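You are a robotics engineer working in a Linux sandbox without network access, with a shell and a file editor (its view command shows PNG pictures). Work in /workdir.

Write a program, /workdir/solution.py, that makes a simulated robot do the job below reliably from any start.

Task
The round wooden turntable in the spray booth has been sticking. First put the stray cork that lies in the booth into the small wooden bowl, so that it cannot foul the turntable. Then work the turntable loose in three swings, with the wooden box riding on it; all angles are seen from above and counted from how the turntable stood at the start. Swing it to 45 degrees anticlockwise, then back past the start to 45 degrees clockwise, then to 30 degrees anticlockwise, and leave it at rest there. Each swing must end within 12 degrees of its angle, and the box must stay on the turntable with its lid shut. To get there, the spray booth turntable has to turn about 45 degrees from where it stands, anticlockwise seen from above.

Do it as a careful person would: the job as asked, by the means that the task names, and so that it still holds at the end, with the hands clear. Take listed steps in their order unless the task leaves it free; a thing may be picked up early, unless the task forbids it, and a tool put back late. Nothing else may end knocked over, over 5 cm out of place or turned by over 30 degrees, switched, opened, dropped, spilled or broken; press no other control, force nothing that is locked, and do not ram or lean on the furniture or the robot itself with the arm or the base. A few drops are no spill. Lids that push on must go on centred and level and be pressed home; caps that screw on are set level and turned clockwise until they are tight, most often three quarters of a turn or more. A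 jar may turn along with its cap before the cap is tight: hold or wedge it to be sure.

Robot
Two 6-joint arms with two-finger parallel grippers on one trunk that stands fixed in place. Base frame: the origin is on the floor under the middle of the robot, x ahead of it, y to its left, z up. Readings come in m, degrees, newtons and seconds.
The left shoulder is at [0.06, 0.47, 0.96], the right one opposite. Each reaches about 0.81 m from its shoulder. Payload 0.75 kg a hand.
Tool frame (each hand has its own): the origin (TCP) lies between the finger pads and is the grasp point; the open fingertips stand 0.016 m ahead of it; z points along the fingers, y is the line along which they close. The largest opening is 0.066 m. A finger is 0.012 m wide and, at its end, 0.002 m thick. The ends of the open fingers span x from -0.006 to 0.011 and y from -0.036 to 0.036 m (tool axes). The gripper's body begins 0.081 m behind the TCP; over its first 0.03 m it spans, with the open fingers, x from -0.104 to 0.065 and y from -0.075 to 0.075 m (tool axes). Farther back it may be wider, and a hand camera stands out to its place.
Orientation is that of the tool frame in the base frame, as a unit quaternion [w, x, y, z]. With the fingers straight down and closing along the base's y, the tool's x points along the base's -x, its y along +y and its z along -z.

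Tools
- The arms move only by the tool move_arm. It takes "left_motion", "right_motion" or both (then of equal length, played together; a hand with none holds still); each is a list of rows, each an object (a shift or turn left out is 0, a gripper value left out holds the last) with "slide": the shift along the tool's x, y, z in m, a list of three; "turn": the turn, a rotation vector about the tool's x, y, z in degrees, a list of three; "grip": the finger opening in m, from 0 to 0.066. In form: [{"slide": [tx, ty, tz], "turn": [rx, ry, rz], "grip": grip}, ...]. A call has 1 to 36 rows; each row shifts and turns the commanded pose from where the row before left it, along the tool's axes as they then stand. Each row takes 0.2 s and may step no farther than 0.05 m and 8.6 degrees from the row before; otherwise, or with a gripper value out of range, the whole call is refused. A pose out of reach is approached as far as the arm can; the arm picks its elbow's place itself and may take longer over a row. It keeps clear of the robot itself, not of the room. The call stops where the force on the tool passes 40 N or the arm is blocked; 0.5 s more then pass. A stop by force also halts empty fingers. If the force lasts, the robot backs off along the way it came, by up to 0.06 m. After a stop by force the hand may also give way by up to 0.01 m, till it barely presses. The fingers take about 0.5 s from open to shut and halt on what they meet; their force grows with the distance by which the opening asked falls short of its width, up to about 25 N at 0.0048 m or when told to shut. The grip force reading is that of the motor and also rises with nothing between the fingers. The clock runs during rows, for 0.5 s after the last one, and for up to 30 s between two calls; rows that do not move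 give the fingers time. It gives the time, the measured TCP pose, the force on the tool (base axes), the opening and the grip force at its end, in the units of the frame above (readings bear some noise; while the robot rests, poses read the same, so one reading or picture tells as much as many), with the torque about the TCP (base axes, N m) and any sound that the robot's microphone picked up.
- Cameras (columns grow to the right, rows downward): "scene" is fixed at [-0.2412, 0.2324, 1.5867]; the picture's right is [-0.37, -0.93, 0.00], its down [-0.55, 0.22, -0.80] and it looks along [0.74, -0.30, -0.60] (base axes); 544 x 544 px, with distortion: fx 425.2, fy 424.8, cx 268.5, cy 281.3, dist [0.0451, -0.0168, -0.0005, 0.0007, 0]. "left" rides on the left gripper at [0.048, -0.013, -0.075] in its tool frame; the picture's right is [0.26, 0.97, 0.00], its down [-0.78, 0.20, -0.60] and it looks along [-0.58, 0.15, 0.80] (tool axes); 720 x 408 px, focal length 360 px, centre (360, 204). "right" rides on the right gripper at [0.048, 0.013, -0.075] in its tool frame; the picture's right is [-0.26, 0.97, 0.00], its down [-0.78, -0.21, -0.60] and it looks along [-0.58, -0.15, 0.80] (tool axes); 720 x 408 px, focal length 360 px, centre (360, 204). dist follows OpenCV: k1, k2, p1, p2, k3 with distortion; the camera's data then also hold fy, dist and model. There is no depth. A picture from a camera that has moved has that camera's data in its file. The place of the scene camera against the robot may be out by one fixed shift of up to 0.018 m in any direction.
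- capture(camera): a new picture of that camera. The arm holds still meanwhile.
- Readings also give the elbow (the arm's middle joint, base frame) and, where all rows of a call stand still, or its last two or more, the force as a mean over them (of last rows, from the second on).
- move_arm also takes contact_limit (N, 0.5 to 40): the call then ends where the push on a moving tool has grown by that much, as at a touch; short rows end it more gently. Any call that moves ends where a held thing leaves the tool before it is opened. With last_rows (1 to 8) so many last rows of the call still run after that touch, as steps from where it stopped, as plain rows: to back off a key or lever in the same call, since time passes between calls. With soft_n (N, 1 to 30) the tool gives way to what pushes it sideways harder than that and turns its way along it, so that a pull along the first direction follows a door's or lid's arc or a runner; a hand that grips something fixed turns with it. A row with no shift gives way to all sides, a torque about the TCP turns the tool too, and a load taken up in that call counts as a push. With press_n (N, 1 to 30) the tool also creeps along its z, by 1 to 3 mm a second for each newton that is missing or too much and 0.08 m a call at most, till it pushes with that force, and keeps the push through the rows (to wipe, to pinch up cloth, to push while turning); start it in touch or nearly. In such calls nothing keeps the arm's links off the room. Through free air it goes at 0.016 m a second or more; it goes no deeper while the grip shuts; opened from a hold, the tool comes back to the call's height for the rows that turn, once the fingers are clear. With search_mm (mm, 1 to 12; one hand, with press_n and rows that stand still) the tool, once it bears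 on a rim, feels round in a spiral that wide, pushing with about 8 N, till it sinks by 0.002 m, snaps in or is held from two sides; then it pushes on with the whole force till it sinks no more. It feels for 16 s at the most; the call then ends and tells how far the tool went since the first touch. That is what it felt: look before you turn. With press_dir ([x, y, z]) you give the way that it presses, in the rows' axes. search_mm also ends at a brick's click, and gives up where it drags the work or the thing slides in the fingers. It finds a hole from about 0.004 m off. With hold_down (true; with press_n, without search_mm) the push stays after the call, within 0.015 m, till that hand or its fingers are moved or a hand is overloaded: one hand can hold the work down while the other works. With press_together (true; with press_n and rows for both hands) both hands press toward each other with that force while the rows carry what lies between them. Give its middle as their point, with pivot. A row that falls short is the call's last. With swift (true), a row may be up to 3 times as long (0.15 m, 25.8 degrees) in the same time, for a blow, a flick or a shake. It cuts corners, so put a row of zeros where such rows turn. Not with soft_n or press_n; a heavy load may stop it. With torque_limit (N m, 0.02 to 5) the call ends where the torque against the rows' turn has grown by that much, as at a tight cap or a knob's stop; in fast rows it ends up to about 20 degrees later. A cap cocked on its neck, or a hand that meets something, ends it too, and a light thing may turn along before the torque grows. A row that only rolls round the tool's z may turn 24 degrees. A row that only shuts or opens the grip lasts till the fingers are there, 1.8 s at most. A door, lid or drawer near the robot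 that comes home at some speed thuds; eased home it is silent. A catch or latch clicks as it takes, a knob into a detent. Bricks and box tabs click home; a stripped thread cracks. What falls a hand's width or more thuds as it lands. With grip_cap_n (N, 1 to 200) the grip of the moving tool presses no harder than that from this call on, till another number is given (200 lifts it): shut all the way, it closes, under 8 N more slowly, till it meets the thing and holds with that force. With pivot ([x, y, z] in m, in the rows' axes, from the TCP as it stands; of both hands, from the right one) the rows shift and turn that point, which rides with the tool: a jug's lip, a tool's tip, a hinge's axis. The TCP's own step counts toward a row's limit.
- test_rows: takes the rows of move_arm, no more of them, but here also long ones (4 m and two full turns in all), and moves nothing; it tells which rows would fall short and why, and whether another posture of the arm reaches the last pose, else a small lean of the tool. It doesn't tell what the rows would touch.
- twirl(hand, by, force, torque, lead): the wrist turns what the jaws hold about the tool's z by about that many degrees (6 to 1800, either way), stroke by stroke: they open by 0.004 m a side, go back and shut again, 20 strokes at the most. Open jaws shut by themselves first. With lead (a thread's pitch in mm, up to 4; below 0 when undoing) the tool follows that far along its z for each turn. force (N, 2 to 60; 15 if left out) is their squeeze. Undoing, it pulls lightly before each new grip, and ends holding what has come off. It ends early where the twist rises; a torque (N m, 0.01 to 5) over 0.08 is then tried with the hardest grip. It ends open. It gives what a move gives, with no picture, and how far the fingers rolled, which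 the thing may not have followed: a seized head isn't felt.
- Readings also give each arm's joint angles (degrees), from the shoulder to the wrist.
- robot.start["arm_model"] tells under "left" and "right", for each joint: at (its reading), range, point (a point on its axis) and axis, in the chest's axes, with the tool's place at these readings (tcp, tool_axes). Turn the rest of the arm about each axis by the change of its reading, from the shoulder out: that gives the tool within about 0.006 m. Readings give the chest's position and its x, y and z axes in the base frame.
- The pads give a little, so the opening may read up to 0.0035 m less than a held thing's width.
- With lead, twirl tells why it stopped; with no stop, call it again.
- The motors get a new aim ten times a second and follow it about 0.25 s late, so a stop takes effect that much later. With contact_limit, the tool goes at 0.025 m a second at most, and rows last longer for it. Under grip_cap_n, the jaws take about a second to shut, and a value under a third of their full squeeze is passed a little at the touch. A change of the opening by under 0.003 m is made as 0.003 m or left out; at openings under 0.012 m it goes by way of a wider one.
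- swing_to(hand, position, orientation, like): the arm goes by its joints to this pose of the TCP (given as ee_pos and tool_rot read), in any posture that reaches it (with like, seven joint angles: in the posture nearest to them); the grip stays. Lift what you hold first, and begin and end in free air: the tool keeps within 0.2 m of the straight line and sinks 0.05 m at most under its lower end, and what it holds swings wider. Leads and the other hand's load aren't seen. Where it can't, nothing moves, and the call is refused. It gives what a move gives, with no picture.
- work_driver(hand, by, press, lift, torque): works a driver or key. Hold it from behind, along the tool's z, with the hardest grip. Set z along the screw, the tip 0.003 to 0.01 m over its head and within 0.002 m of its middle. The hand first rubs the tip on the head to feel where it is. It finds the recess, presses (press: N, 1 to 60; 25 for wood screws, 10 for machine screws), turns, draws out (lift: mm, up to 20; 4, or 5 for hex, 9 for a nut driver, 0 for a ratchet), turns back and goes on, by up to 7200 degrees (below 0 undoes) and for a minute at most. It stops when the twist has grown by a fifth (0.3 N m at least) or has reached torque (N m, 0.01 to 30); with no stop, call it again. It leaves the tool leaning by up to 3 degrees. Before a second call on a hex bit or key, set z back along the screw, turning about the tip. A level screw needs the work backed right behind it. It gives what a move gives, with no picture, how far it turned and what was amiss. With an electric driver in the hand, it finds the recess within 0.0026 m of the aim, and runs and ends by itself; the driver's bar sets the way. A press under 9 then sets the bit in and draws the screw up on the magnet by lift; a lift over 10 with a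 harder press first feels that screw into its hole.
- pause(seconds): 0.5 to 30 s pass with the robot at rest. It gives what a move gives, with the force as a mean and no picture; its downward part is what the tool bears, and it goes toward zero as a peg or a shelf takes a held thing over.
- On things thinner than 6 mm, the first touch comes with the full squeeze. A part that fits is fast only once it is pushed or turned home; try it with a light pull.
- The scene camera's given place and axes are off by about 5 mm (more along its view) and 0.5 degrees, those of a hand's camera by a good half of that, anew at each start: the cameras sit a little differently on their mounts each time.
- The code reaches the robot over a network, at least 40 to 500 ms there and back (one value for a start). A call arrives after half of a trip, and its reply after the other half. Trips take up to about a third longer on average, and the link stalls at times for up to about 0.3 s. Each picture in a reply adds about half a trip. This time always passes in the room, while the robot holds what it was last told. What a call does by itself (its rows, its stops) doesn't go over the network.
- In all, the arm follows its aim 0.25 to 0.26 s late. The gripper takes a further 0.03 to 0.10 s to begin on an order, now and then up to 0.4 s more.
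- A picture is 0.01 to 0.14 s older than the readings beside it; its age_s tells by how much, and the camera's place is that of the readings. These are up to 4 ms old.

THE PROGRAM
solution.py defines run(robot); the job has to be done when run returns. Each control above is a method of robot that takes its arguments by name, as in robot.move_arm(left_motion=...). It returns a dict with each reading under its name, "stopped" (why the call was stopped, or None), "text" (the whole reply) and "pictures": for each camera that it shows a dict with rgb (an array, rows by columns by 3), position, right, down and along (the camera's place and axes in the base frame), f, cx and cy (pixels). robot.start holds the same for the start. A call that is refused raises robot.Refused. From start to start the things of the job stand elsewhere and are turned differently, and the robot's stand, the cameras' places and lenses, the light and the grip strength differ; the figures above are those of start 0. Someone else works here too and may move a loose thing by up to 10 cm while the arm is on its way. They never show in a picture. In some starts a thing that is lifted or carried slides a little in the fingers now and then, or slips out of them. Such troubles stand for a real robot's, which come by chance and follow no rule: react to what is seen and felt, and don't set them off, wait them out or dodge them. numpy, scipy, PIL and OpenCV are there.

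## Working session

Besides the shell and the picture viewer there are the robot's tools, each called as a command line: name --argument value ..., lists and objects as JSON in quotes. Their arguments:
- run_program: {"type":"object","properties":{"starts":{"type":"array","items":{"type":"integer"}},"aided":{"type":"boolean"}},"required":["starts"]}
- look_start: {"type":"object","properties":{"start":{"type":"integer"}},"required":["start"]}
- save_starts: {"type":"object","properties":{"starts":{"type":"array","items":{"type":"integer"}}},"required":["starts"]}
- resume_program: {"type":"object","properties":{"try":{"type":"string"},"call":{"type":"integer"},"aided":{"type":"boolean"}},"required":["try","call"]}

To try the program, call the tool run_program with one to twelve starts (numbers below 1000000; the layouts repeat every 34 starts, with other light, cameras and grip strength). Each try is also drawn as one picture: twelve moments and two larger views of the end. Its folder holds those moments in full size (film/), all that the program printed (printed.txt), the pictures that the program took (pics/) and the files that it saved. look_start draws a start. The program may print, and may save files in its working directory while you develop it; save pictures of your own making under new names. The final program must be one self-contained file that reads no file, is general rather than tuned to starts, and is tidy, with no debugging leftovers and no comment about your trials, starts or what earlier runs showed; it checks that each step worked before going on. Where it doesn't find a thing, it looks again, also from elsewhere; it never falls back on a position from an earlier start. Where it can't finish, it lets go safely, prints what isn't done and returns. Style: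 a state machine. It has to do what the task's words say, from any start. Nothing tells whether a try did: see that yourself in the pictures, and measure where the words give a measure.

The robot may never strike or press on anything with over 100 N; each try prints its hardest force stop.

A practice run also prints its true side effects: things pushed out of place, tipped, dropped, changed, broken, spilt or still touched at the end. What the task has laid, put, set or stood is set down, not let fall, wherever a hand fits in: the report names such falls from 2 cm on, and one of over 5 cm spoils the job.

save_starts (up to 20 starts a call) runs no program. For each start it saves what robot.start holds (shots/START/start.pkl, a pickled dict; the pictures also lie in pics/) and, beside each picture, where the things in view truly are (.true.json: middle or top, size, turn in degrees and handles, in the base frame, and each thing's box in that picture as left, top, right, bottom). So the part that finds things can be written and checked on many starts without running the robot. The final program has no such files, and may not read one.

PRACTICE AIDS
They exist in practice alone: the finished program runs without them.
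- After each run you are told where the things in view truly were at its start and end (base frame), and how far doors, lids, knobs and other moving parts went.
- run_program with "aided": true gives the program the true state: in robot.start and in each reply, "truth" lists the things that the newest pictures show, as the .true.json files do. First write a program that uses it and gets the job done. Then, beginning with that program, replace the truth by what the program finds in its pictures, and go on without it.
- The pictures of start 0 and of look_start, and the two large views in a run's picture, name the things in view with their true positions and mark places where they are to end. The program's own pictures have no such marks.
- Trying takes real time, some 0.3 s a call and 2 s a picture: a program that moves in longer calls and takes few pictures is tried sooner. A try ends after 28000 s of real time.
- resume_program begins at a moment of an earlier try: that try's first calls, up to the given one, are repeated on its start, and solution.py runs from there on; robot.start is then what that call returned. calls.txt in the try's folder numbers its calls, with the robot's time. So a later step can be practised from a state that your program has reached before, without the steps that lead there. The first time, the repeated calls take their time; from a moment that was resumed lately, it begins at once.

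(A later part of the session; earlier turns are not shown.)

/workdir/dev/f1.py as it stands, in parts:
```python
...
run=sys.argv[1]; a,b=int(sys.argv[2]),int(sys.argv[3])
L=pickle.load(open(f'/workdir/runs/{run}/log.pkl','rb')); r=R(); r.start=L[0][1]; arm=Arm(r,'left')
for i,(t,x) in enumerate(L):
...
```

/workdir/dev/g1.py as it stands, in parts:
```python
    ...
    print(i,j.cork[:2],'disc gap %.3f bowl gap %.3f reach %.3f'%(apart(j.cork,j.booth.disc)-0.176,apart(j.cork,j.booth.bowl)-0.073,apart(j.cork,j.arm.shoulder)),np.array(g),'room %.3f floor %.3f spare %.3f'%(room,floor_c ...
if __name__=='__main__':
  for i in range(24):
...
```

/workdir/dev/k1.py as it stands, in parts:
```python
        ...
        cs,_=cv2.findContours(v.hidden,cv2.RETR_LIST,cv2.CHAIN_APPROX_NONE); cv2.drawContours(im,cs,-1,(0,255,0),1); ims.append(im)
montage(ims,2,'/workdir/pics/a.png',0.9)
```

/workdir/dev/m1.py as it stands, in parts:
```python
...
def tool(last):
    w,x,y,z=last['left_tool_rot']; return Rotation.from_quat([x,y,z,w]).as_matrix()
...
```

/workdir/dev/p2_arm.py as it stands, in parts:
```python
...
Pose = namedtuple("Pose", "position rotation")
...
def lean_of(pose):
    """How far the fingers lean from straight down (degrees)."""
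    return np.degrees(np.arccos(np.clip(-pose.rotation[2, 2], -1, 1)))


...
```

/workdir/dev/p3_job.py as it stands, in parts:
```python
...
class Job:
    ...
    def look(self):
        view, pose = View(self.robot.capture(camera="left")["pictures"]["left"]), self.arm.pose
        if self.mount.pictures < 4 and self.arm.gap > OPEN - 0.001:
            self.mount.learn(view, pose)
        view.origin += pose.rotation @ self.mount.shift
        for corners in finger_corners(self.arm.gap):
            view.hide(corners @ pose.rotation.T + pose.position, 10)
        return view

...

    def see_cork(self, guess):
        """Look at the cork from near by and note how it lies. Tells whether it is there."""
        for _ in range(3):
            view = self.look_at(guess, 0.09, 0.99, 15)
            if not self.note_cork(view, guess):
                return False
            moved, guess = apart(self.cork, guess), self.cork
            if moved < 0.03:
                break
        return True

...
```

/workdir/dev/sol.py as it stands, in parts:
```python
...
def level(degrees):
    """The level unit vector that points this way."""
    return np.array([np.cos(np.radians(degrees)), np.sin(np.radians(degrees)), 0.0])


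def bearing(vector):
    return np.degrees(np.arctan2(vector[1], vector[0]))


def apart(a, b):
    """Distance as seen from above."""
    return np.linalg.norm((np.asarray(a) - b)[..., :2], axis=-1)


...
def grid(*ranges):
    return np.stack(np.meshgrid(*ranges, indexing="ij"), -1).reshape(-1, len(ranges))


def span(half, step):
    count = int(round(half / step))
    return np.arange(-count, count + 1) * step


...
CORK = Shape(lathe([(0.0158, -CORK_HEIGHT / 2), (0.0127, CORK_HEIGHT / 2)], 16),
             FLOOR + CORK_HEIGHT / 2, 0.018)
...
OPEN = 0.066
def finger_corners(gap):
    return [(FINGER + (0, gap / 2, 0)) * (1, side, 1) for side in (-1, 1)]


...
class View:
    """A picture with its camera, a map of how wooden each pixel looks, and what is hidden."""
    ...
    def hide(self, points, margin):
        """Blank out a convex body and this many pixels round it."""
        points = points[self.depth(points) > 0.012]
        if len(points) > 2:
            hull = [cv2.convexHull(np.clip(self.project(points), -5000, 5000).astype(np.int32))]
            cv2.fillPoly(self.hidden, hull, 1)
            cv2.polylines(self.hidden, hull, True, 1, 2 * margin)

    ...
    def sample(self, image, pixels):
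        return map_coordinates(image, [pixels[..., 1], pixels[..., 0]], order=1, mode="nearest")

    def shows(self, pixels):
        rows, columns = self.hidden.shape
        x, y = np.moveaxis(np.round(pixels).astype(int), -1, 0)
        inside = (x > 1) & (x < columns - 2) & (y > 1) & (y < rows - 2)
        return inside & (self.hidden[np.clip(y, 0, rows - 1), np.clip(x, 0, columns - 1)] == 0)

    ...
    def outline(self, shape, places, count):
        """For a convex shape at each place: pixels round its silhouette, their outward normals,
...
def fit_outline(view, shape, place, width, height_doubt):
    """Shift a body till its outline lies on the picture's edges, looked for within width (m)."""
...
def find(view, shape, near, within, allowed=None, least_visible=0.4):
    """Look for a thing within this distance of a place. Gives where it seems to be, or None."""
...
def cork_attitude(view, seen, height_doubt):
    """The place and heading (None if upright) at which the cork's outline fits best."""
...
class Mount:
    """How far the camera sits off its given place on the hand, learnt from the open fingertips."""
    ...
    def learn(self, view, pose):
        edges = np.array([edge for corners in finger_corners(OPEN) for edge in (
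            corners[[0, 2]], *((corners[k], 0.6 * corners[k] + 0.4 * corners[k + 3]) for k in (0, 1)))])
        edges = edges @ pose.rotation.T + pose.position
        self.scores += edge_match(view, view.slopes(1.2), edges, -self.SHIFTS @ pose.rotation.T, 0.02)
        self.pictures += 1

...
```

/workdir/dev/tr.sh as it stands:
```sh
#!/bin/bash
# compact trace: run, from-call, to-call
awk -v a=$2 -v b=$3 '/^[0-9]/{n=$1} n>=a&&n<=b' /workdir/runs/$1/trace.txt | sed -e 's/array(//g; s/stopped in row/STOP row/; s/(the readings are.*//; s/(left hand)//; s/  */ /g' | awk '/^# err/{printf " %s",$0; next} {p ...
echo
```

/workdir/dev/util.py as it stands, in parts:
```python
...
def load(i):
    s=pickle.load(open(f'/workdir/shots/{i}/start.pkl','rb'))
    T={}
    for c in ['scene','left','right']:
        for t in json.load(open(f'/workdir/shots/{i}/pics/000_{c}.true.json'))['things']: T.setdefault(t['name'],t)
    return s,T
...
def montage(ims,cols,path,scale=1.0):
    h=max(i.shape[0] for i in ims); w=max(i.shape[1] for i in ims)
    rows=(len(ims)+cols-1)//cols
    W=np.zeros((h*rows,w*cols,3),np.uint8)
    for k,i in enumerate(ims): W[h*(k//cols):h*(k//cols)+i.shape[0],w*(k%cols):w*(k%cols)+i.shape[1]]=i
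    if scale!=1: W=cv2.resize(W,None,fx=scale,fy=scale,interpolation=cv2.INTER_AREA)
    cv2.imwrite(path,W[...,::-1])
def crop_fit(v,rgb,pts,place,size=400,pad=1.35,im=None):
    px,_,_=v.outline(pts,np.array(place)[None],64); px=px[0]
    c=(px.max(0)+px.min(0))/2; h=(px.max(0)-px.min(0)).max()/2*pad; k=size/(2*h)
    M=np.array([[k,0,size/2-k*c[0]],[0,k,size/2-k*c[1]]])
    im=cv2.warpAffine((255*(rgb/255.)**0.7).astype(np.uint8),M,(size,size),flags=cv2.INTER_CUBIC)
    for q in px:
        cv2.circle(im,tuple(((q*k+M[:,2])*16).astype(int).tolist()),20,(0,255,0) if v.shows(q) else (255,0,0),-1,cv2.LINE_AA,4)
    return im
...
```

```bash
cd /workdir/dev && cat > v7.py <<'E'
import sys; from util import *; from sol import *
run=sys.argv[1]; L=pickle.load(open(f'/workdir/runs/{run}/log.pkl','rb'))
ims=[]
for k in sys.argv[2:]:
    p=list(L[int(k)][1]['pictures'].values())[0]
    im=(255*(p['rgb']/255.)**0.7).astype(np.uint8); cv2.putText(im,k,(5,20),0,0.7,(255,255,0),2); ims.append(im)
montage(ims,2 if len(ims)<=4 else 3,'/workdir/pics/a.png',1.0 if len(ims)<=4 else 0.8)
E
python3 v7.py 010_start1 19 21 23 25 30 32
```

```text
(no output)
```

View /workdir/pics/a.png

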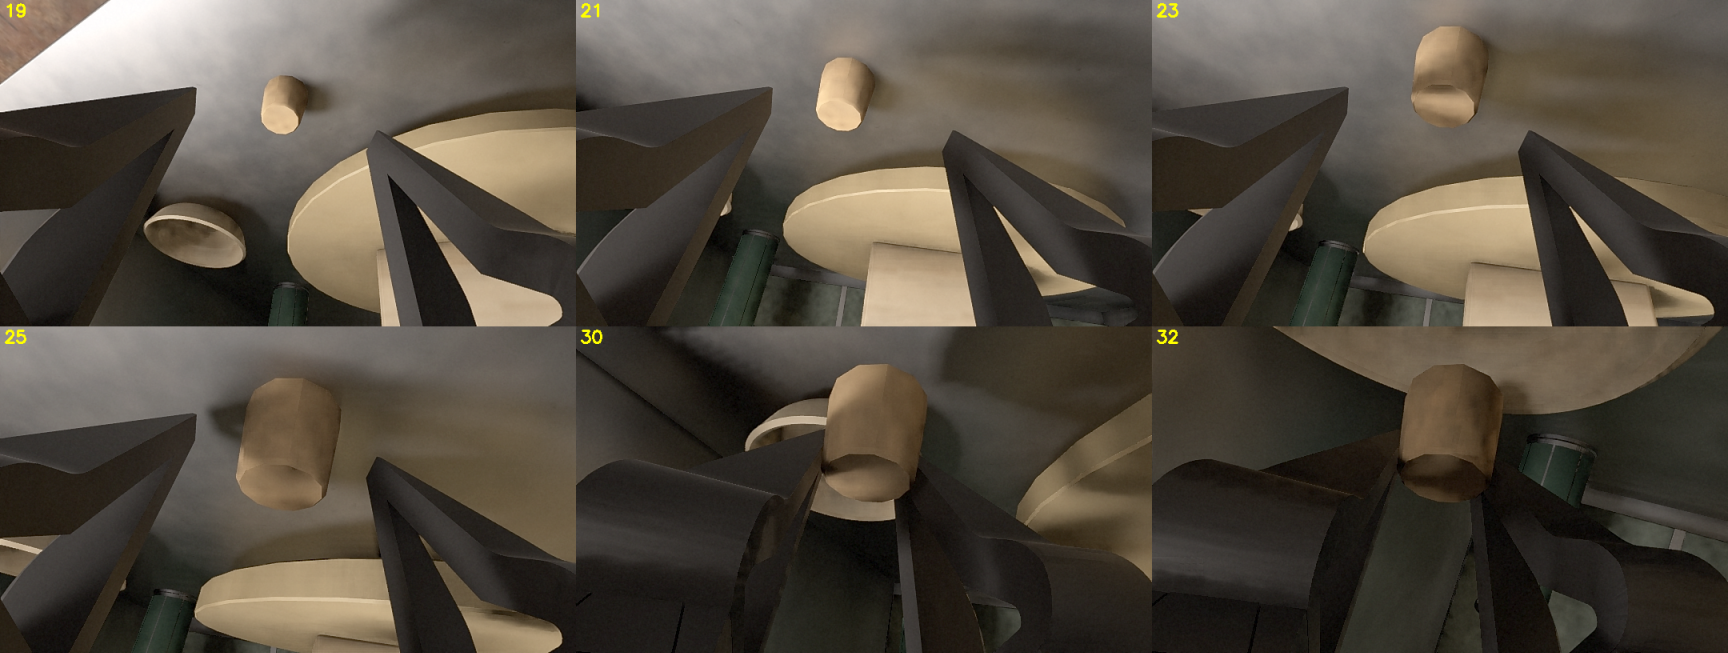

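```bash
cd /workdir/dev && cat > lib.py <<'E'
from util import *; from sol import *
np.set_printoptions(precision=1,suppress=True,linewidth=200,legacy='1.25')
def pose(last):
    w,x,y,z=last['left_tool_rot']; return Pose(np.array(last['left_ee_pos']),Rotation.from_quat([x,y,z,w]).as_matrix())
def views(run):
    """index -> (tag, view, picture, truth, pose, gap), mount"""
    L=pickle.load(open(f'/workdir/runs/{run}/log.pkl','rb')); T={}; out={}; last={}; m=Mount()
    for k,(t,r) in enumerate(L):
        last={**last,**r}
        for x in r.get('truth',[]): T[x['name']]=x
        if k and 'left' in r.get('pictures',{}):
            p=r['pictures']['left']; v=View(p); po=pose(last); gap=last['left_finger_gap']
            if m.pictures<4 and gap>OPEN-0.001: m.learn(v,po)
            v.origin+=po.rotation@m.shift
            for c in finger_corners(gap): v.hide(c@po.rotation.T+po.position,10)
            out[k]=(t,v,p,dict(T),po,gap)
    return out,m
E
cat > k2.py <<'E'
from lib import *
V,m=views('010_start1'); print(m.shift*1000, V[25][2]['f'], {k:v for k,v in V[25][2].items() if k!='rgb'})
ims=[]
for k in (21,23,25):
    t,v,p,T,po,gap=V[k]; ck=np.array(T['bottle cork']['centre'])
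    s=find(v,CORK,ck,0.05,least_visible=0.5)
    c,h=cork_attitude(v,s.place,0.0013+0.025*apart(s.place,po.position))
    f=c
    for _ in range(3): f=fit_outline(v,CORK,f,0.004,0.05)
    print(k,1000*(c-ck),1000*po.rotation.T@(c-po.position),'free',1000*(f-ck),1000*po.rotation.T@(f-po.position),'true-read',1000*po.rotation.T@(ck-po.position))
    ims+= [crop_fit(v,p['rgb'],CORK,c),crop_fit(v,p['rgb'],CORK,f)]
montage(ims[::2]+ims[1::2],3,'/workdir/pics/a.png')
E
python3 k2.py; python3 -c "
from util import *
for i in range(24): s,T=load(i); print(i,T['bottle cork']['size'],T['nut bowl']['size'],s['pictures']['left']['f'])"
```

```text
[ 1. -1. -3.] 360.3 {'position': array([0.4, 0.2, 0.9]), 'right': array([ 0.1,  1. , -0.1]), 'down': array([0.5, 0. , 0.9]), 'along': array([ 0.9, -0.2, -0.5]), 'f': 360.3, 'cx': 360.0, 'cy': 204.0, 'age_s': 0.098}
21 [ 13.8 -19.7   0.5] [-25.1  -7.5  89. ] free [  7.5 -17.1   5. ] [-20.9  -7.3  82. ] true-read [-7.1  6.2 80.7]
23 [  7.  -14.7   0.6] [ 5.4  1.4 46.4] free [  5.6 -14.2   2.2] [ 6.1  1.3 44.2] true-read [16.3 12.6 41.7]
25 [  4.  -15.5   0.8] [ 3.8 -2.8  8.7] free [  0.6 -13.9   3.3] [ 6.  -2.5  4.8] true-read [12.5 10.3  5.4]
0 [0.032, 0.032, 0.03] [0.116, 0.113, 0.037] 360.3
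1 [0.032, 0.032, 0.03] [0.116, 0.113, 0.037] 360.3
2 [0.032, 0.032, 0.03] [0.116, 0.113, 0.037] 360.3
3 [0.032, 0.032, 0.03] [0.116, 0.113, 0.037] 360.3
4 [0.032, 0.032, 0.03] [0.116, 0.113, 0.037] 360.3
5 [0.032, 0.032, 0.03] [0.116, 0.113, 0.037] 360.3
6 [0.032, 0.032, 0.03] [0.116, 0.113, 0.037] 360.3
7 [0.032, 0.032, 0.03] [0.116, 0.113, 0.037] 360.3
8 [0.032, 0.032, 0.03] [0.116, 0.113, 0.037] 360.3
9 [0.032, 0.032, 0.03] [0.116, 0.113, 0.037] 360.3
10 [0.032, 0.032, 0.03] [0.116, 0.113, 0.037] 360.3
11 [0.032, 0.032, 0.03] [0.116, 0.113, 0.037] 360.3
12 [0.032, 0.032, 0.03] [0.116, 0.113, 0.037] 360.3
13 [0.032, 0.032, 0.03] [0.116, 0.113, 0.037] 360.3
14 [0.032, 0.032, 0.03] [0.116, 0.113, 0.037] 360.3
15 [0.032, 0.032, 0.03] [0.116, 0.113, 0.037] 360.3
16 [0.032, 0.032, 0.03] [0.116, 0.113, 0.037] 360.3
17 [0.032, 0.032, 0.03] [0.116, 0.113, 0.037] 360.3
18 [0.032, 0.032, 0.03] [0.116, 0.113, 0.037] 360.3
19 [0.032, 0.032, 0.03] [0.116, 0.113, 0.037] 360.3
20 [0.032, 0.032, 0.03] [0.116, 0.113, 0.037] 360.3
21 [0.032, 0.032, 0.03] [0.116, 0.113, 0.037] 360.3
22 [0.032, 0.032, 0.03] [0.116, 0.113, 0.037] 360.3
23 [0.032, 0.032, 0.03] [0.116, 0.113, 0.037] 360.3
```

View /workdir/pics/a.png

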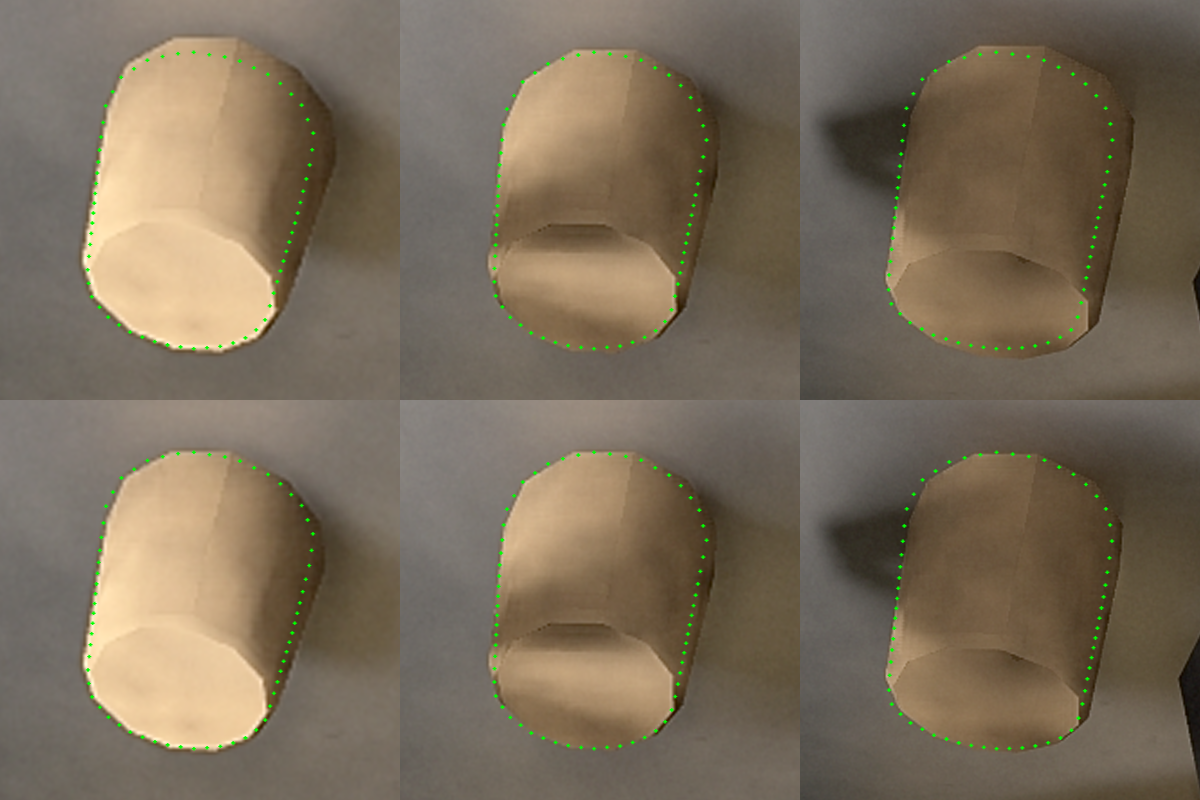

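```bash
cd /workdir/dev && cat > k3.py <<'E'
from lib import *
import glob
S=[]
for run in sorted(glob.glob('/workdir/runs/0[01]*/log.pkl')):
    run=run.split('/')[-2]
    if run<'007': continue
    V,m=views(run)
    for k,(t,v,p,T,po,gap) in V.items():
        if 'take_cork' in t or 'reach_for' in t or 'see_cork' in t:
            ck=np.array(T['bottle cork']['centre'])
            if ck[2]<0.88 or ck[2]>0.89: continue
            s=find(v,CORK,ck,0.05,least_visible=0.5)
            if s is None: print(run,k,'none'); continue
            S.append((run,k,t,{**p,'position':v.origin.copy()},po,gap,ck,s.place))
pickle.dump(S,open('corks.pkl','wb')); print(len(S))
E
python3 k3.py; cat > k4.py <<'E'
from lib import *
import sys
S=pickle.load(open('corks.pkl','rb'))
def layers(rgb,blur=0.8):
    r,g,b=np.moveaxis(np.log(cv2.GaussianBlur(np.asarray(rgb,np.float32),(0,0),blur)+25),2,0)
    return np.stack([r,4*(r-g),2*(r-b)])
def sharp_fit(v,L,shape,place,doubt=0.01,height=None):
    """grid search in picture-aligned axes"""
    G=[(cv2.Sobel(l,-1,1,0)/8,cv2.Sobel(l,-1,0,1)/8) for l in L]
    for half,step in ((0.003,0.0006),(0.0008,0.0002)):
        ray=place-v.origin; d=np.linalg.norm(ray); ray/=d
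        u=np.cross(v.axes[1],ray); u/=np.linalg.norm(u); w=np.cross(ray,u)
        k=d/0.016
        P=place+grid(span(half,step),span(half,step),span(half*0.7,step*0.7)*k)@np.array([u,w,ray])
        px,n,_=v.outline(shape,P,48)
        acr=np.array([v.sample(gx,px)*n[...,0]+v.sample(gy,px)*n[...,1] for gx,gy in G])
        s=(np.tanh(np.linalg.norm(acr,axis=0)/0.08)*v.shows(px)).mean(1)
        place=P[s.argmax()]
    return place,s.max()
if __name__=='__main__':
  ims=[]; res={}
  for run,k,t,p,po,gap,ck,s in S:
    v=View(p); [v.hide(c@po.rotation.T+po.position,10) for c in finger_corners(gap)]
    f=s
    for _ in range(2): f=fit_outline(v,CORK,f,0.004,0.05)
    g,sc=sharp_fit(v,layers(p['rgb']),CORK,f)
    res[run,k]=(f,g,sc)
    if 'see_cork' not in t: ims.append(crop_fit(v,p['rgb'],CORK,g,size=200)); cv2.putText(ims[-1],f'{run[9:]}/{k}',(2,12),0,0.45,(255,255,0),1)
  pickle.dump(res,open('res.pkl','wb'))
  montage(ims,9,'/workdir/pics/a.png')
E
time python3 k4.py
```

```text
100
real	0m12.481s
user	0m12.051s
sys	0m0.577s
```

View /workdir/pics/a.png

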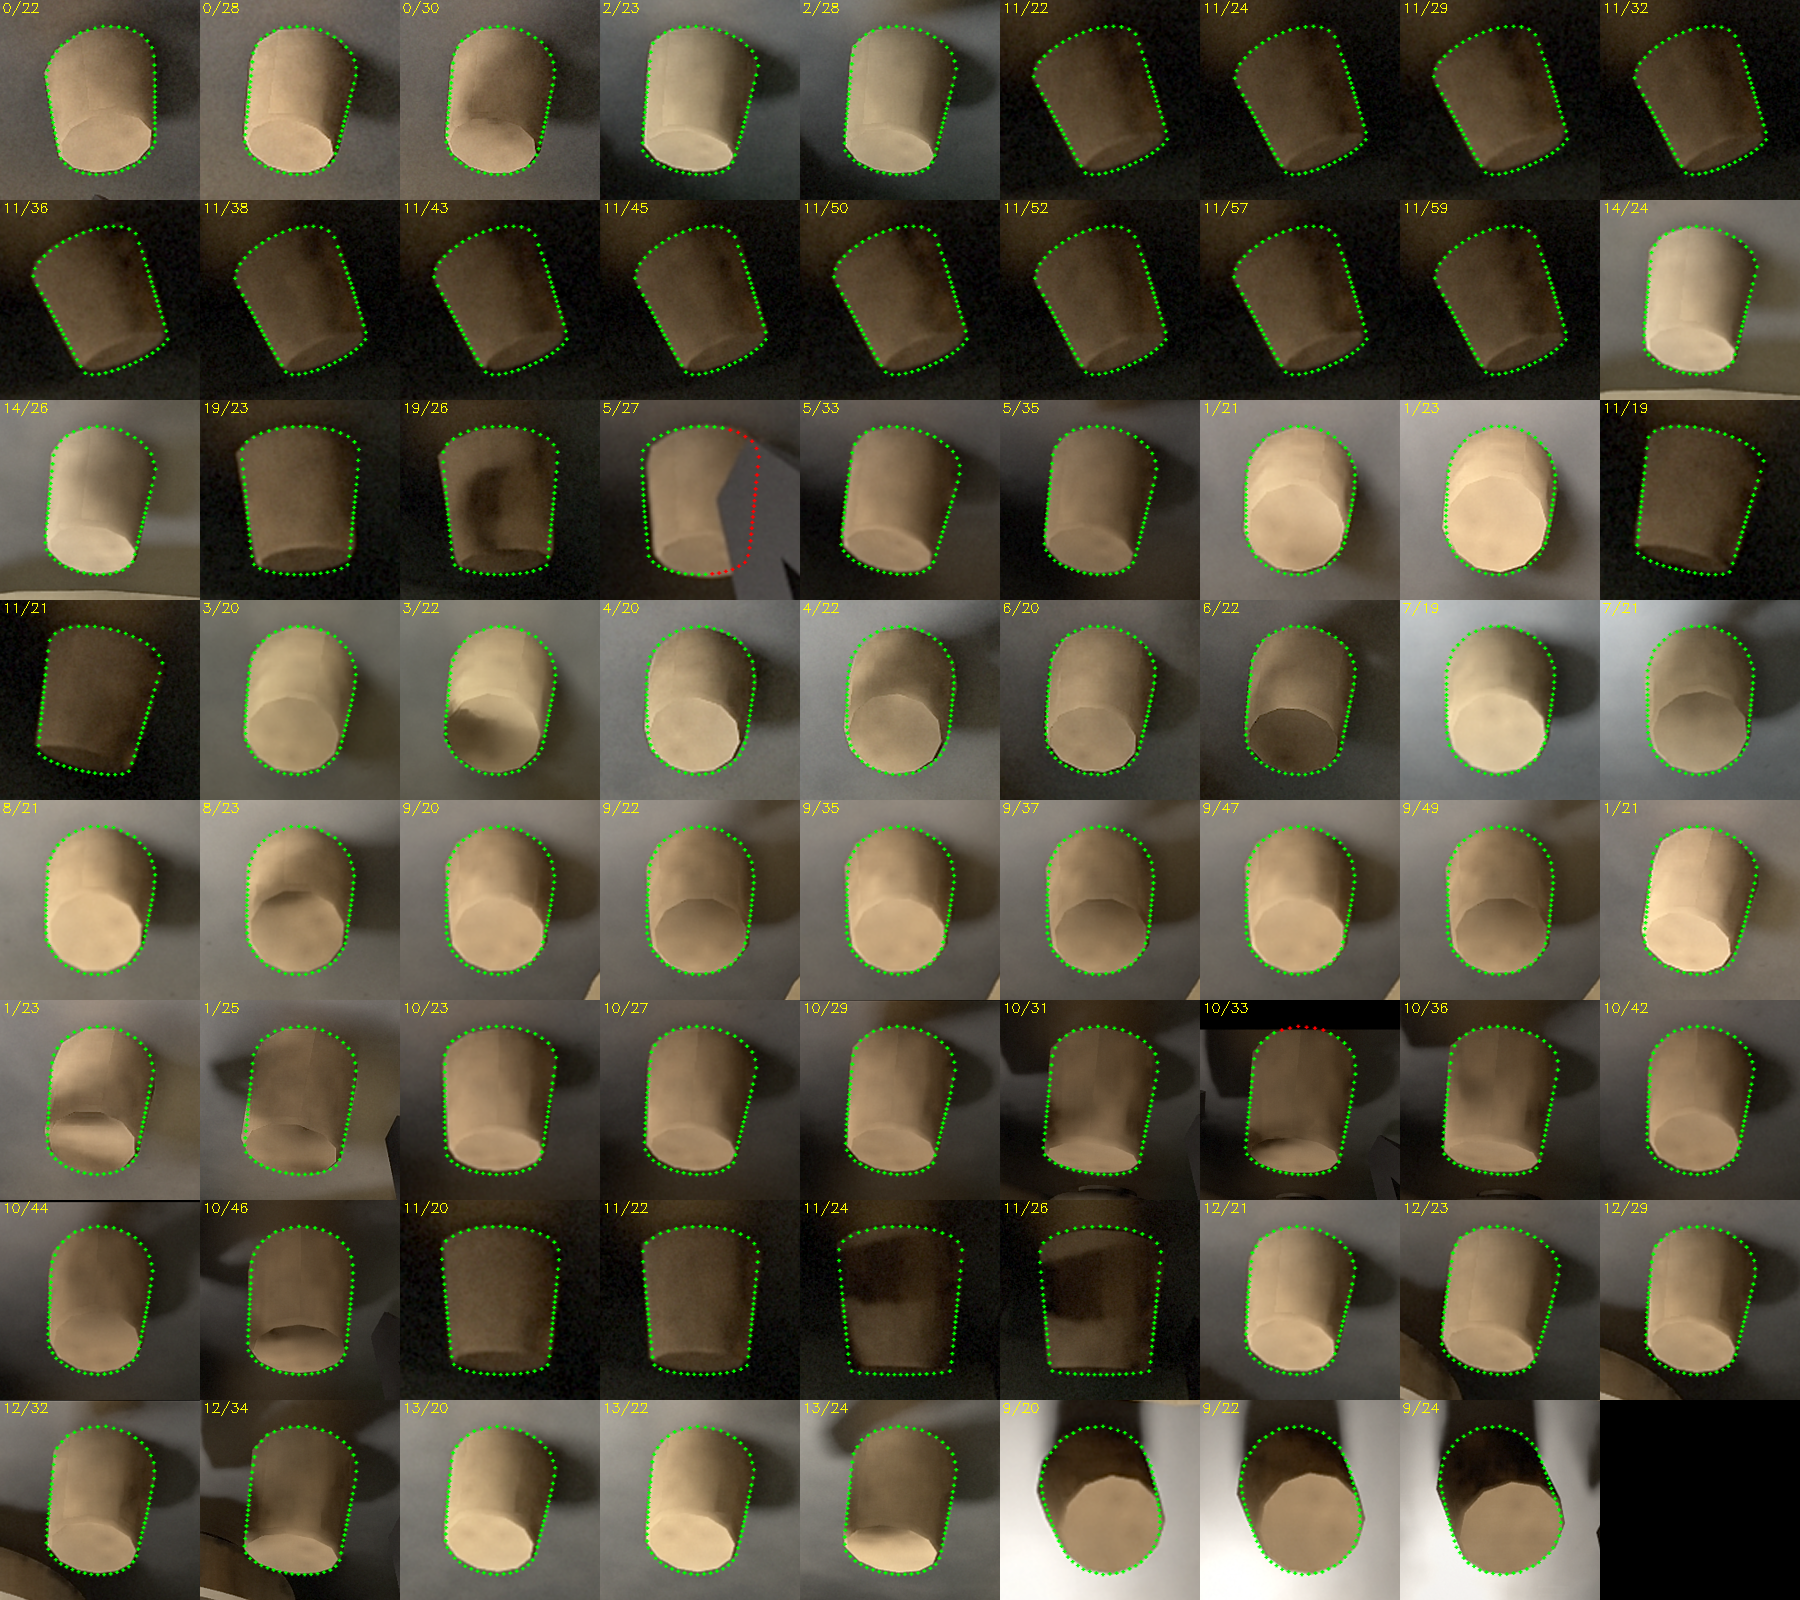

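```bash
cd /workdir/dev && cat > k5.py <<'E'
from lib import *
S=pickle.load(open('corks.pkl','rb')); res=pickle.load(open('res.pkl','rb'))
prev=None; A=[]
for run,k,t,p,po,gap,ck,s in S:
    if 'see_cork' in t or run=='008_start11': prev=None; continue
    f,g,sc=res[run,k]; tool=[po.rotation.T@(x-po.position) for x in (f,g)]
    o=''
    if prev and prev[0]==run and np.abs(prev[3]-ck).max()<0.002:
        mv=po.rotation.T@(po.position-prev[1].position); ax=np.array([-0.58,0.15,0.8])
        if np.linalg.norm(mv)>0.02:
            e=[1000*(np.linalg.norm(a-b)-np.linalg.norm(mv)) for a,b in zip(prev[2],tool)]; A.append(e); o='move %.0f err old %.1f new %.1f'%(1000*np.linalg.norm(mv),*e)
    print(run[1:],k,'lean %.0f'%lean_of(po),'dz old %.1f new %.1f'%(1000*(f[2]-ck[2]),1000*(g[2]-ck[2])),'tool',1000*tool[1],'%.2f'%sc,o)
    prev=(run,po,tool,ck)
print(np.mean(A,0),np.std(A,0))
E
python3 k5.py; ./tr.sh 010_start10 22 60 | grep -v '^[0-9]* cap'
```

```text
07_start0 22 lean 25 dz old -2.8 new -0.5 tool [11.1 47.9 65.9] 0.99 
07_start0 28 lean 25 dz old -3.2 new -0.2 tool [-25.3  -4.1  81.3] 0.99 
07_start0 30 lean 25 dz old -1.9 new -0.2 tool [-3.  -3.6 48.7] 0.98 move 40 err old 2.2 new -0.0
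07_start2 23 lean 35 dz old 3.7 new 5.7 tool [-23.3   4.3  78.8] 1.00 
07_start2 28 lean 35 dz old 2.7 new 3.7 tool [-0.5  0.9 50.4] 0.98 move 38 err old 0.6 new -1.2
08_start14 24 lean 30 dz old -3.0 new -0.9 tool [-25.6   2.9  83.6] 0.98 
08_start14 26 lean 30 dz old -2.1 new -1.3 tool [-1.3  0.6 52.5] 0.96 move 39 err old 1.9 new 0.1
08_start19 23 lean 45 dz old 1.8 new 2.7 tool [-22.6  11.8  85.3] 0.98 
08_start19 26 lean 45 dz old 2.1 new 2.7 tool [-3.   2.  46.7] 0.95 move 44 err old 1.0 new 0.6
08_start5 27 lean 31 dz old 1.8 new 0.7 tool [-48.8  72.2  99.5] 0.57 
08_start5 33 lean 34 dz old 2.3 new 4.8 tool [-30.5  -8.9  76.4] 0.99 
08_start5 35 lean 36 dz old 1.7 new 3.2 tool [-3.6 -1.9 51.5] 0.99 move 38 err old 1.6 new -0.4
09_start1 21 lean 6 dz old -6.9 new -2.6 tool [-21.1   6.5  84.3] 0.99 
09_start1 23 lean 6 dz old -9.0 new -5.5 tool [ 4.1  1.5 53.3] 0.97 move 40 err old 1.2 new 0.1
09_start11 19 lean 50 dz old -3.1 new -4.0 tool [-28.6   2.2  91.1] 0.96 
09_start11 21 lean 50 dz old -2.7 new -3.1 tool [-9.6  3.  58.8] 0.96 move 38 err old -3.2 new -0.2
09_start3 20 lean 10 dz old -3.2 new -0.5 tool [-24.1   6.8  83.6] 0.99 
09_start3 22 lean 10 dz old -3.2 new -1.1 tool [-3.6  2.7 48.1] 0.99 move 41 err old 0.6 new -0.1
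09_start4 20 lean 6 dz old -6.4 new 0.5 tool [-25.3   8.7  83.4] 0.98 
09_start4 22 lean 6 dz old -3.9 new 0.1 tool [-0.6  3.2 46.9] 0.96 move 46 err old 2.0 new -1.3
09_start6 20 lean 18 dz old -1.4 new 2.3 tool [-20.6  -2.   80.6] 1.00 
09_start6 22 lean 18 dz old -0.4 new 0.6 tool [-9.2 -6.4 48. ] 0.98 move 36 err old 2.1 new -1.3
09_start7 19 lean 6 dz old -0.6 new 1.0 tool [-22.7   0.8  81.8] 1.00 
09_start7 21 lean 6 dz old 0.8 new 2.1 tool [-1.3  1.1 46.4] 0.99 move 40 err old 1.7 new 1.4
09_start8 21 lean 6 dz old -4.5 new -0.4 tool [-24.9   0.5  81. ] 0.99 
09_start8 23 lean 7 dz old -3.0 new -0.7 tool [-2.1 -0.7 50.7] 0.99 move 38 err old 2.4 new 0.2
09_start9 20 lean 6 dz old -1.7 new -0.1 tool [-30.   -0.3  85. ] 0.99 
09_start9 22 lean 6 dz old -0.6 new -0.5 tool [-10.7  -1.2  51.6] 0.97 move 40 err old 0.0 new -1.5
09_start9 35 lean 6 dz old -1.4 new -1.2 tool [-30.4  -0.7  85.3] 0.99 
09_start9 37 lean 6 dz old -0.5 new -0.3 tool [-11.   -0.6  50.3] 0.98 move 40 err old -0.1 new -0.1
09_start9 47 lean 6 dz old -1.7 new -1.5 tool [-31.8   0.8  85.4] 0.99 
09_start9 49 lean 6 dz old -0.5 new -0.4 tool [-10.6  -0.6  51.4] 0.98 move 40 err old 0.2 new 0.3
10_start1 21 lean 26 dz old 5.0 new 9.0 tool [-18.5  -6.9  76.4] 0.96 
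10_start1 23 lean 26 dz old 2.1 new 4.4 tool [ 7.3  1.3 41.1] 0.87 move 46 err old 1.2 new -1.4
10_start1 25 lean 26 dz old 3.3 new 4.2 tool [ 7.  -1.9  3.4] 0.86 move 37 err old 3.1 new 1.3
10_start10 23 lean 30 dz old 3.7 new 6.7 tool [-37.9  41.5  87.2] 1.00 
10_start10 27 lean 33 dz old 4.2 new 7.1 tool [-17.    7.1  74.5] 0.99 
10_start10 29 lean 35 dz old 5.0 new 6.3 tool [ 3.2 -0.3 40.9] 0.97 move 40 err old 2.8 new -0.5
10_start10 31 lean 34 dz old 5.3 new 6.1 tool [ 7.5 -0.7 -0.4] 0.89 move 41 err old -0.1 new 0.1
10_start10 33 lean 34 dz old 5.7 new 6.4 tool [16.1 -1.9 -4.5] 0.83 
10_start10 36 lean 33 dz old 5.2 new 6.3 tool [-0.1  1.1  9.2] 0.94 move 21 err old 1.3 new 0.2
10_start10 42 lean 21 dz old 4.8 new 7.2 tool [-16.6   3.9  74.5] 0.99 
10_start10 44 lean 23 dz old 5.5 new 6.1 tool [ 3.2 -0.4 46.2] 0.97 move 36 err old 2.0 new -0.8
10_start10 46 lean 22 dz old 5.2 new 6.0 tool [6.2 3.7 3. ] 0.90 move 43 err old -0.4 new 0.2
10_start11 20 lean 49 dz old -4.4 new -4.5 tool [-23.2  -0.5  91.2] 0.97 
10_start11 22 lean 50 dz old -2.6 new -2.7 tool [-6.2  1.8 57.9] 0.96 move 36 err old 2.8 new 1.2
10_start11 24 lean 50 dz old -3.0 new -2.4 tool [-0.8  0.6 15. ] 0.86 move 44 err old -6.9 new -1.0
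10_start11 26 lean 50 dz old -2.5 new -2.5 tool [ 4.4 -1.5  7.6] 0.89 
10_start12 21 lean 26 dz old -1.4 new 1.0 tool [-25.3   3.5  89.7] 1.00 
10_start12 23 lean 26 dz old -0.7 new 1.2 tool [-36.6  -8.   65.2] 0.99 
10_start12 29 lean 30 dz old 1.0 new 3.1 tool [-16.7   6.6  83.8] 1.00 
10_start12 32 lean 30 dz old 1.5 new 2.5 tool [ 0.6  0.8 46. ] 0.99 move 42 err old 1.8 new -0.1
10_start12 34 lean 30 dz old 1.9 new 2.5 tool [2.9 0.2 7.8] 0.91 move 38 err old 0.6 new 0.2
10_start13 20 lean 21 dz old -5.2 new -1.7 tool [-23.7   1.7  85.8] 1.00 
10_start13 22 lean 23 dz old -4.2 new -1.3 tool [-1.  -0.1 54.4] 0.99 move 38 err old 2.2 new 1.1
10_start13 24 lean 22 dz old -2.6 new -1.2 tool [-0.1 -1.  12. ] 0.97 move 43 err old 1.7 new -0.2
10_start9 20 lean 5 dz old -4.8 new -4.7 tool [-20.8   7.9  89.3] 0.96 
10_start9 22 lean 6 dz old -4.3 new -3.2 tool [-4.  -0.4 53.6] 0.94 move 38 err old 1.2 new 2.4
10_start9 24 lean 6 dz old -3.2 new -1.9 tool [ 1.   2.8 11.5] 0.83 move 41 err old 1.1 new 1.4
[0.9 0. ] [1.9 0.9]

22 move reach_for_cork/travel [0.3458, 0.1097, 0.9507] F [3.5, -4.6, 3.4] 0.066 t 33.0 # err [-2.3 0.6 -2.2] of 46 lean 30 spare 0.210
# note_cork (True, [0.4331, 0.0709, 0.888 ]), None, 'tool', [-0.0425, 0.0441, 0.0964]))
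24 move refind_cork/see_cork/look_at/travel [0.3729, 0.1348, 0.9949] F [-11.1, 9.3, -3.4] 0.066 t 34.8 # err [ 1.3 -1.8 4.9] of 54 lean 15 spare 0.140
# note_cork (True, [0.4478, 0.0669, 0.8876]), None, 'tool', [-0.0652, 0.0271, 0.1293]))
# plan_grasp (Grasp(lean=34.0, veer=0.0, roll=0.0, opening=0.066), 0.03, 0.006)
26 move reach_for_cork/travel [0.4038, 0.1119, 0.9472] F [1.6, 0.0, 6.2] 0.066 t 36.9 # err [-0.9 0.2 -1.6] of 61 lean 33 spare 0.189
# note_cork (True, [0.4538, 0.0705, 0.8877]), None, 'tool', [-0.0214, 0.0077, 0.0851]))
28 move reach_for_cork/settle [0.4337, 0.0919, 0.9288] F [-10.2, 10.3, 1.2] 0.066 t 38.5 # err [ 1. -0.1 0.6] of 40 lean 35 spare 0.167
# note_cork (True, [0.4547, 0.0707, 0.8875]), None, 'tool', [-0.0012, -0.0002, 0.051 ]))
30 move take_cork/settle [0.4537, 0.0744, 0.897] F [-11.1, 9.1, 1.8] 0.066 t 40.5 # err [ 1.6 1.1 -0.7] of 41 lean 34 spare 0.149
# note_cork (True, [0.4618, 0.0661, 0.8875]), None, 'tool', [-0.0042, -0.0001, 0.0144]))
32 move take_cork/settle [0.4609, 0.0682, 0.8986] F [-11.1, 11.7, 1.1] 0.066 t 41.9 # err [ 1.7 -0.5 0.9] of 8 lean 34 spare 0.138
# note_cork (True, [0.4495, 0.077 , 0.8921]), None, 'tool', [ 0.0154, -0.0019, -0.0026]))
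34 move take_cork/settle [0.4464, 0.0789, 0.8942] F [13.6, -12.6, -1.6] 0.066 t 43.5 # err [-0.6 -0.7 -8. ] of 18 lean 33 spare 0.155
35 move take_cork/settle [0.4443, 0.0812, 0.901] F [10.3, -9.7, -4.6] 0.066 t 44.6 # err [-2.7 1.6 -1.2] of 8 lean 33 spare 0.156
# note_cork (True, [0.4612, 0.0664, 0.8873]), None, 'tool', [-0.0112, 0.0016, 0.0238]))
37 move refind_cork/see_cork/look_at/travel/rise [0.4447, 0.0823, 1.0653] F [1.9, -1.8, -8.1] 0.066 t 47.0 # err [0.4 1.1 5.3] of 159 lean 34 spare 0.094
38 move refind_cork/see_cork/look_at/travel [0.3982, 0.1275, 1.0578] F [1.1, -2.1, -5.9] 0.066 t 48.4 # err [ 0.5 -2.7 2.8] of 68 lean 16 spare 0.089
39 move refind_cork/see_cork/look_at/travel [0.3972, 0.1338, 0.9899] F [0.2, -1.2, 6.1] 0.066 t 49.8 # err [-0.5 3.6 -0.1] of 68 lean 15 spare 0.125
# note_cork (True, [0.4483, 0.066 , 0.8876]), None, 'tool', [-0.0555, 0.0048, 0.1207]))
# plan_grasp (Grasp(lean=22.0, veer=0.0, roll=0.0, opening=0.066), 0.035, 0.007)
41 move reach_for_cork/travel [0.4125, 0.1027, 0.9575] F [1.3, -0.5, 6.4] 0.066 t 51.7 # err [-2. 1.6 -3. ] of 47 lean 21 spare 0.133
# note_cork (True, [0.4493, 0.0703, 0.8877]), None, 'tool', [-0.0199, 0.0043, 0.0828]))
43 move reach_for_cork/settle [0.4359, 0.0854, 0.9369] F [-11.0, 11.4, -0.7] 0.066 t 53.3 # err [ 1.8 -0.4 3.2] of 36 lean 23 spare 0.118
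# note_cork (True, [0.4498, 0.0709, 0.8875]), None, 'tool', [ 0.0004, -0.0005, 0.0533]))
45 move take_cork/settle [0.4479, 0.0702, 0.8982] F [-12.0, 12.2, 0.9] 0.066 t 55.3 # err [-0.5 -2.1 -0.1] of 43 lean 22 spare 0.109
# note_cork (True, [0.4549, 0.071 , 0.8876]), None, 'tool', [0. , 0.0056, 0.0114]))
47 move take_cork/grip [0.4494, 0.0684, 0.8982] F [-3.3, 2.0, 2.8] 0.0292 t 59.1
48 move take_cork/grip [0.4495, 0.0685, 0.8981] F [-3.8, 3.0, 3.6] 0.0286 t 60.0
49 move carry_cork/carry_to/settle [0.4499, 0.0694, 0.9411] F [0.9, -0.6, -8.6] 0.0286 t 61.4 # err [ 0.4 0.9 -7.4] of 50 lean 21 spare 0.091
50 move carry_cork/carry_to/settle [0.4494, 0.0696, 0.9507] F [15.8, -15.3, 0.6] 0.0286 t 62.4 # err [-0.1 1.1 2.2] of 8 lean 22 spare 0.093
51 move carry_cork/carry_to [0.5423, 0.0273, 0.9556] F [-18.4, 16.4, -2.8] 0.0286 t 64.4 # err [-3. -2. 5.6] of 104 lean 32 spare 0.032
# see_bowl_holding (None, [ 0.5972, -0.0177, 0.909 ]), [0.0082, 0.0016, 0.0028]))
53 move carry_cork/carry_to/settle [0.5436, 0.0268, 0.9465] F [3.3, -2.3, 5.6] 0.0286 t 65.8 # err [ 1.3 -0.5 -0.6] of 9 lean 32 spare 0.035
54 move carry_cork/carry_to [0.567, 0.0118, 0.9501] F [-15.2, 11.3, 0.8] 0.0286 t 67.0 # err [-0.5 2.7 0.5] of 30 lean 40 spare 0.033
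# see_bowl_holding (0.01777068981129663, [ 0.6135, -0.0107, 0.905 ]), [0.009 , 0.0014, 0.0036]))
# plan_release ([ 0.6148, -0.0138, 0.9089]), 50, 'drop', 0.004)
56 move set_down_cork/settle [0.6124, -0.0139, 0.9507] F [-22.1, 18.3, -1.6] 0.0286 t 68.8 # err [-2.4 -0.1 -2.6] of 54 lean 53 spare 0.020
# see_bowl_holding (None, [ 0.6135, -0.0107, 0.905 ]), [0.008 , 0.002 , 0.0034]))
# plan_release ([ 0.6141, -0.0139, 0.9099]), 50, 'drop', 0.006)
58 move set_down_cork/settle [0.616, -0.0147, 0.9237] F [-24.1, 21.3, -1.6] 0.0286 t 70.6 # err [ 1.9 -0.8 -0.2] of 27 lean 50 spare 0.015
59 move set_down_cork/settle [0.616, -0.016, 0.921] F [7.0, -7.8, 4.8] 0.0286 t 71.8 # err [ 1.9 -2.1 11.1] of 14 lean 50 spare 0.015
60 move set_down_cork/settle [0.6137, -0.0138, 0.9078] F [13.0, -12.5, 1.7] 0.0284 t 73.1 # err [-0.4 0.1 -2.1] of 11 lean 51 spare 0.020
```

```bash
cd /workdir/dev && cat > k6.py <<'E'
from lib import *
import glob
S=[]
for run in sorted(glob.glob('/workdir/runs/0[01]*/log.pkl')):
    run=run.split('/')[-2]
    if run<'007': continue
    V,m=views(run)
    for k,(t,v,p,T,po,gap) in V.items():
        if 'see_bowl_holding' in t:
            S.append((run,k,t,{**p,'position':v.origin.copy()},po,gap,T))
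pickle.dump(S,open('holds.pkl','wb')); print(len(S))
ims=[]
S.sort(key=lambda s:-(np.array(s[6]['nut bowl']['centre'])-s[4].position)@level(bearing(s[4].position-[0.06,0.47,0])))
for run,k,t,p,po,gap,T in S:
    b=(np.array(T['nut bowl']['centre'])-po.position)@level(bearing(po.position-[0.06,0.47,0]))
    im=(255*(p['rgb']/255.)**0.6).astype(np.uint8); cv2.putText(im,f'{run[1:3]}_{run[9:]}/{k} back {1000*b:.0f} lean {lean_of(po):.0f}',(5,400),0,1.1,(255,255,0),2); ims.append(im)
montage(ims,6,'/workdir/pics/a.png',0.42)
E
python3 k6.py
```

```text
27
```

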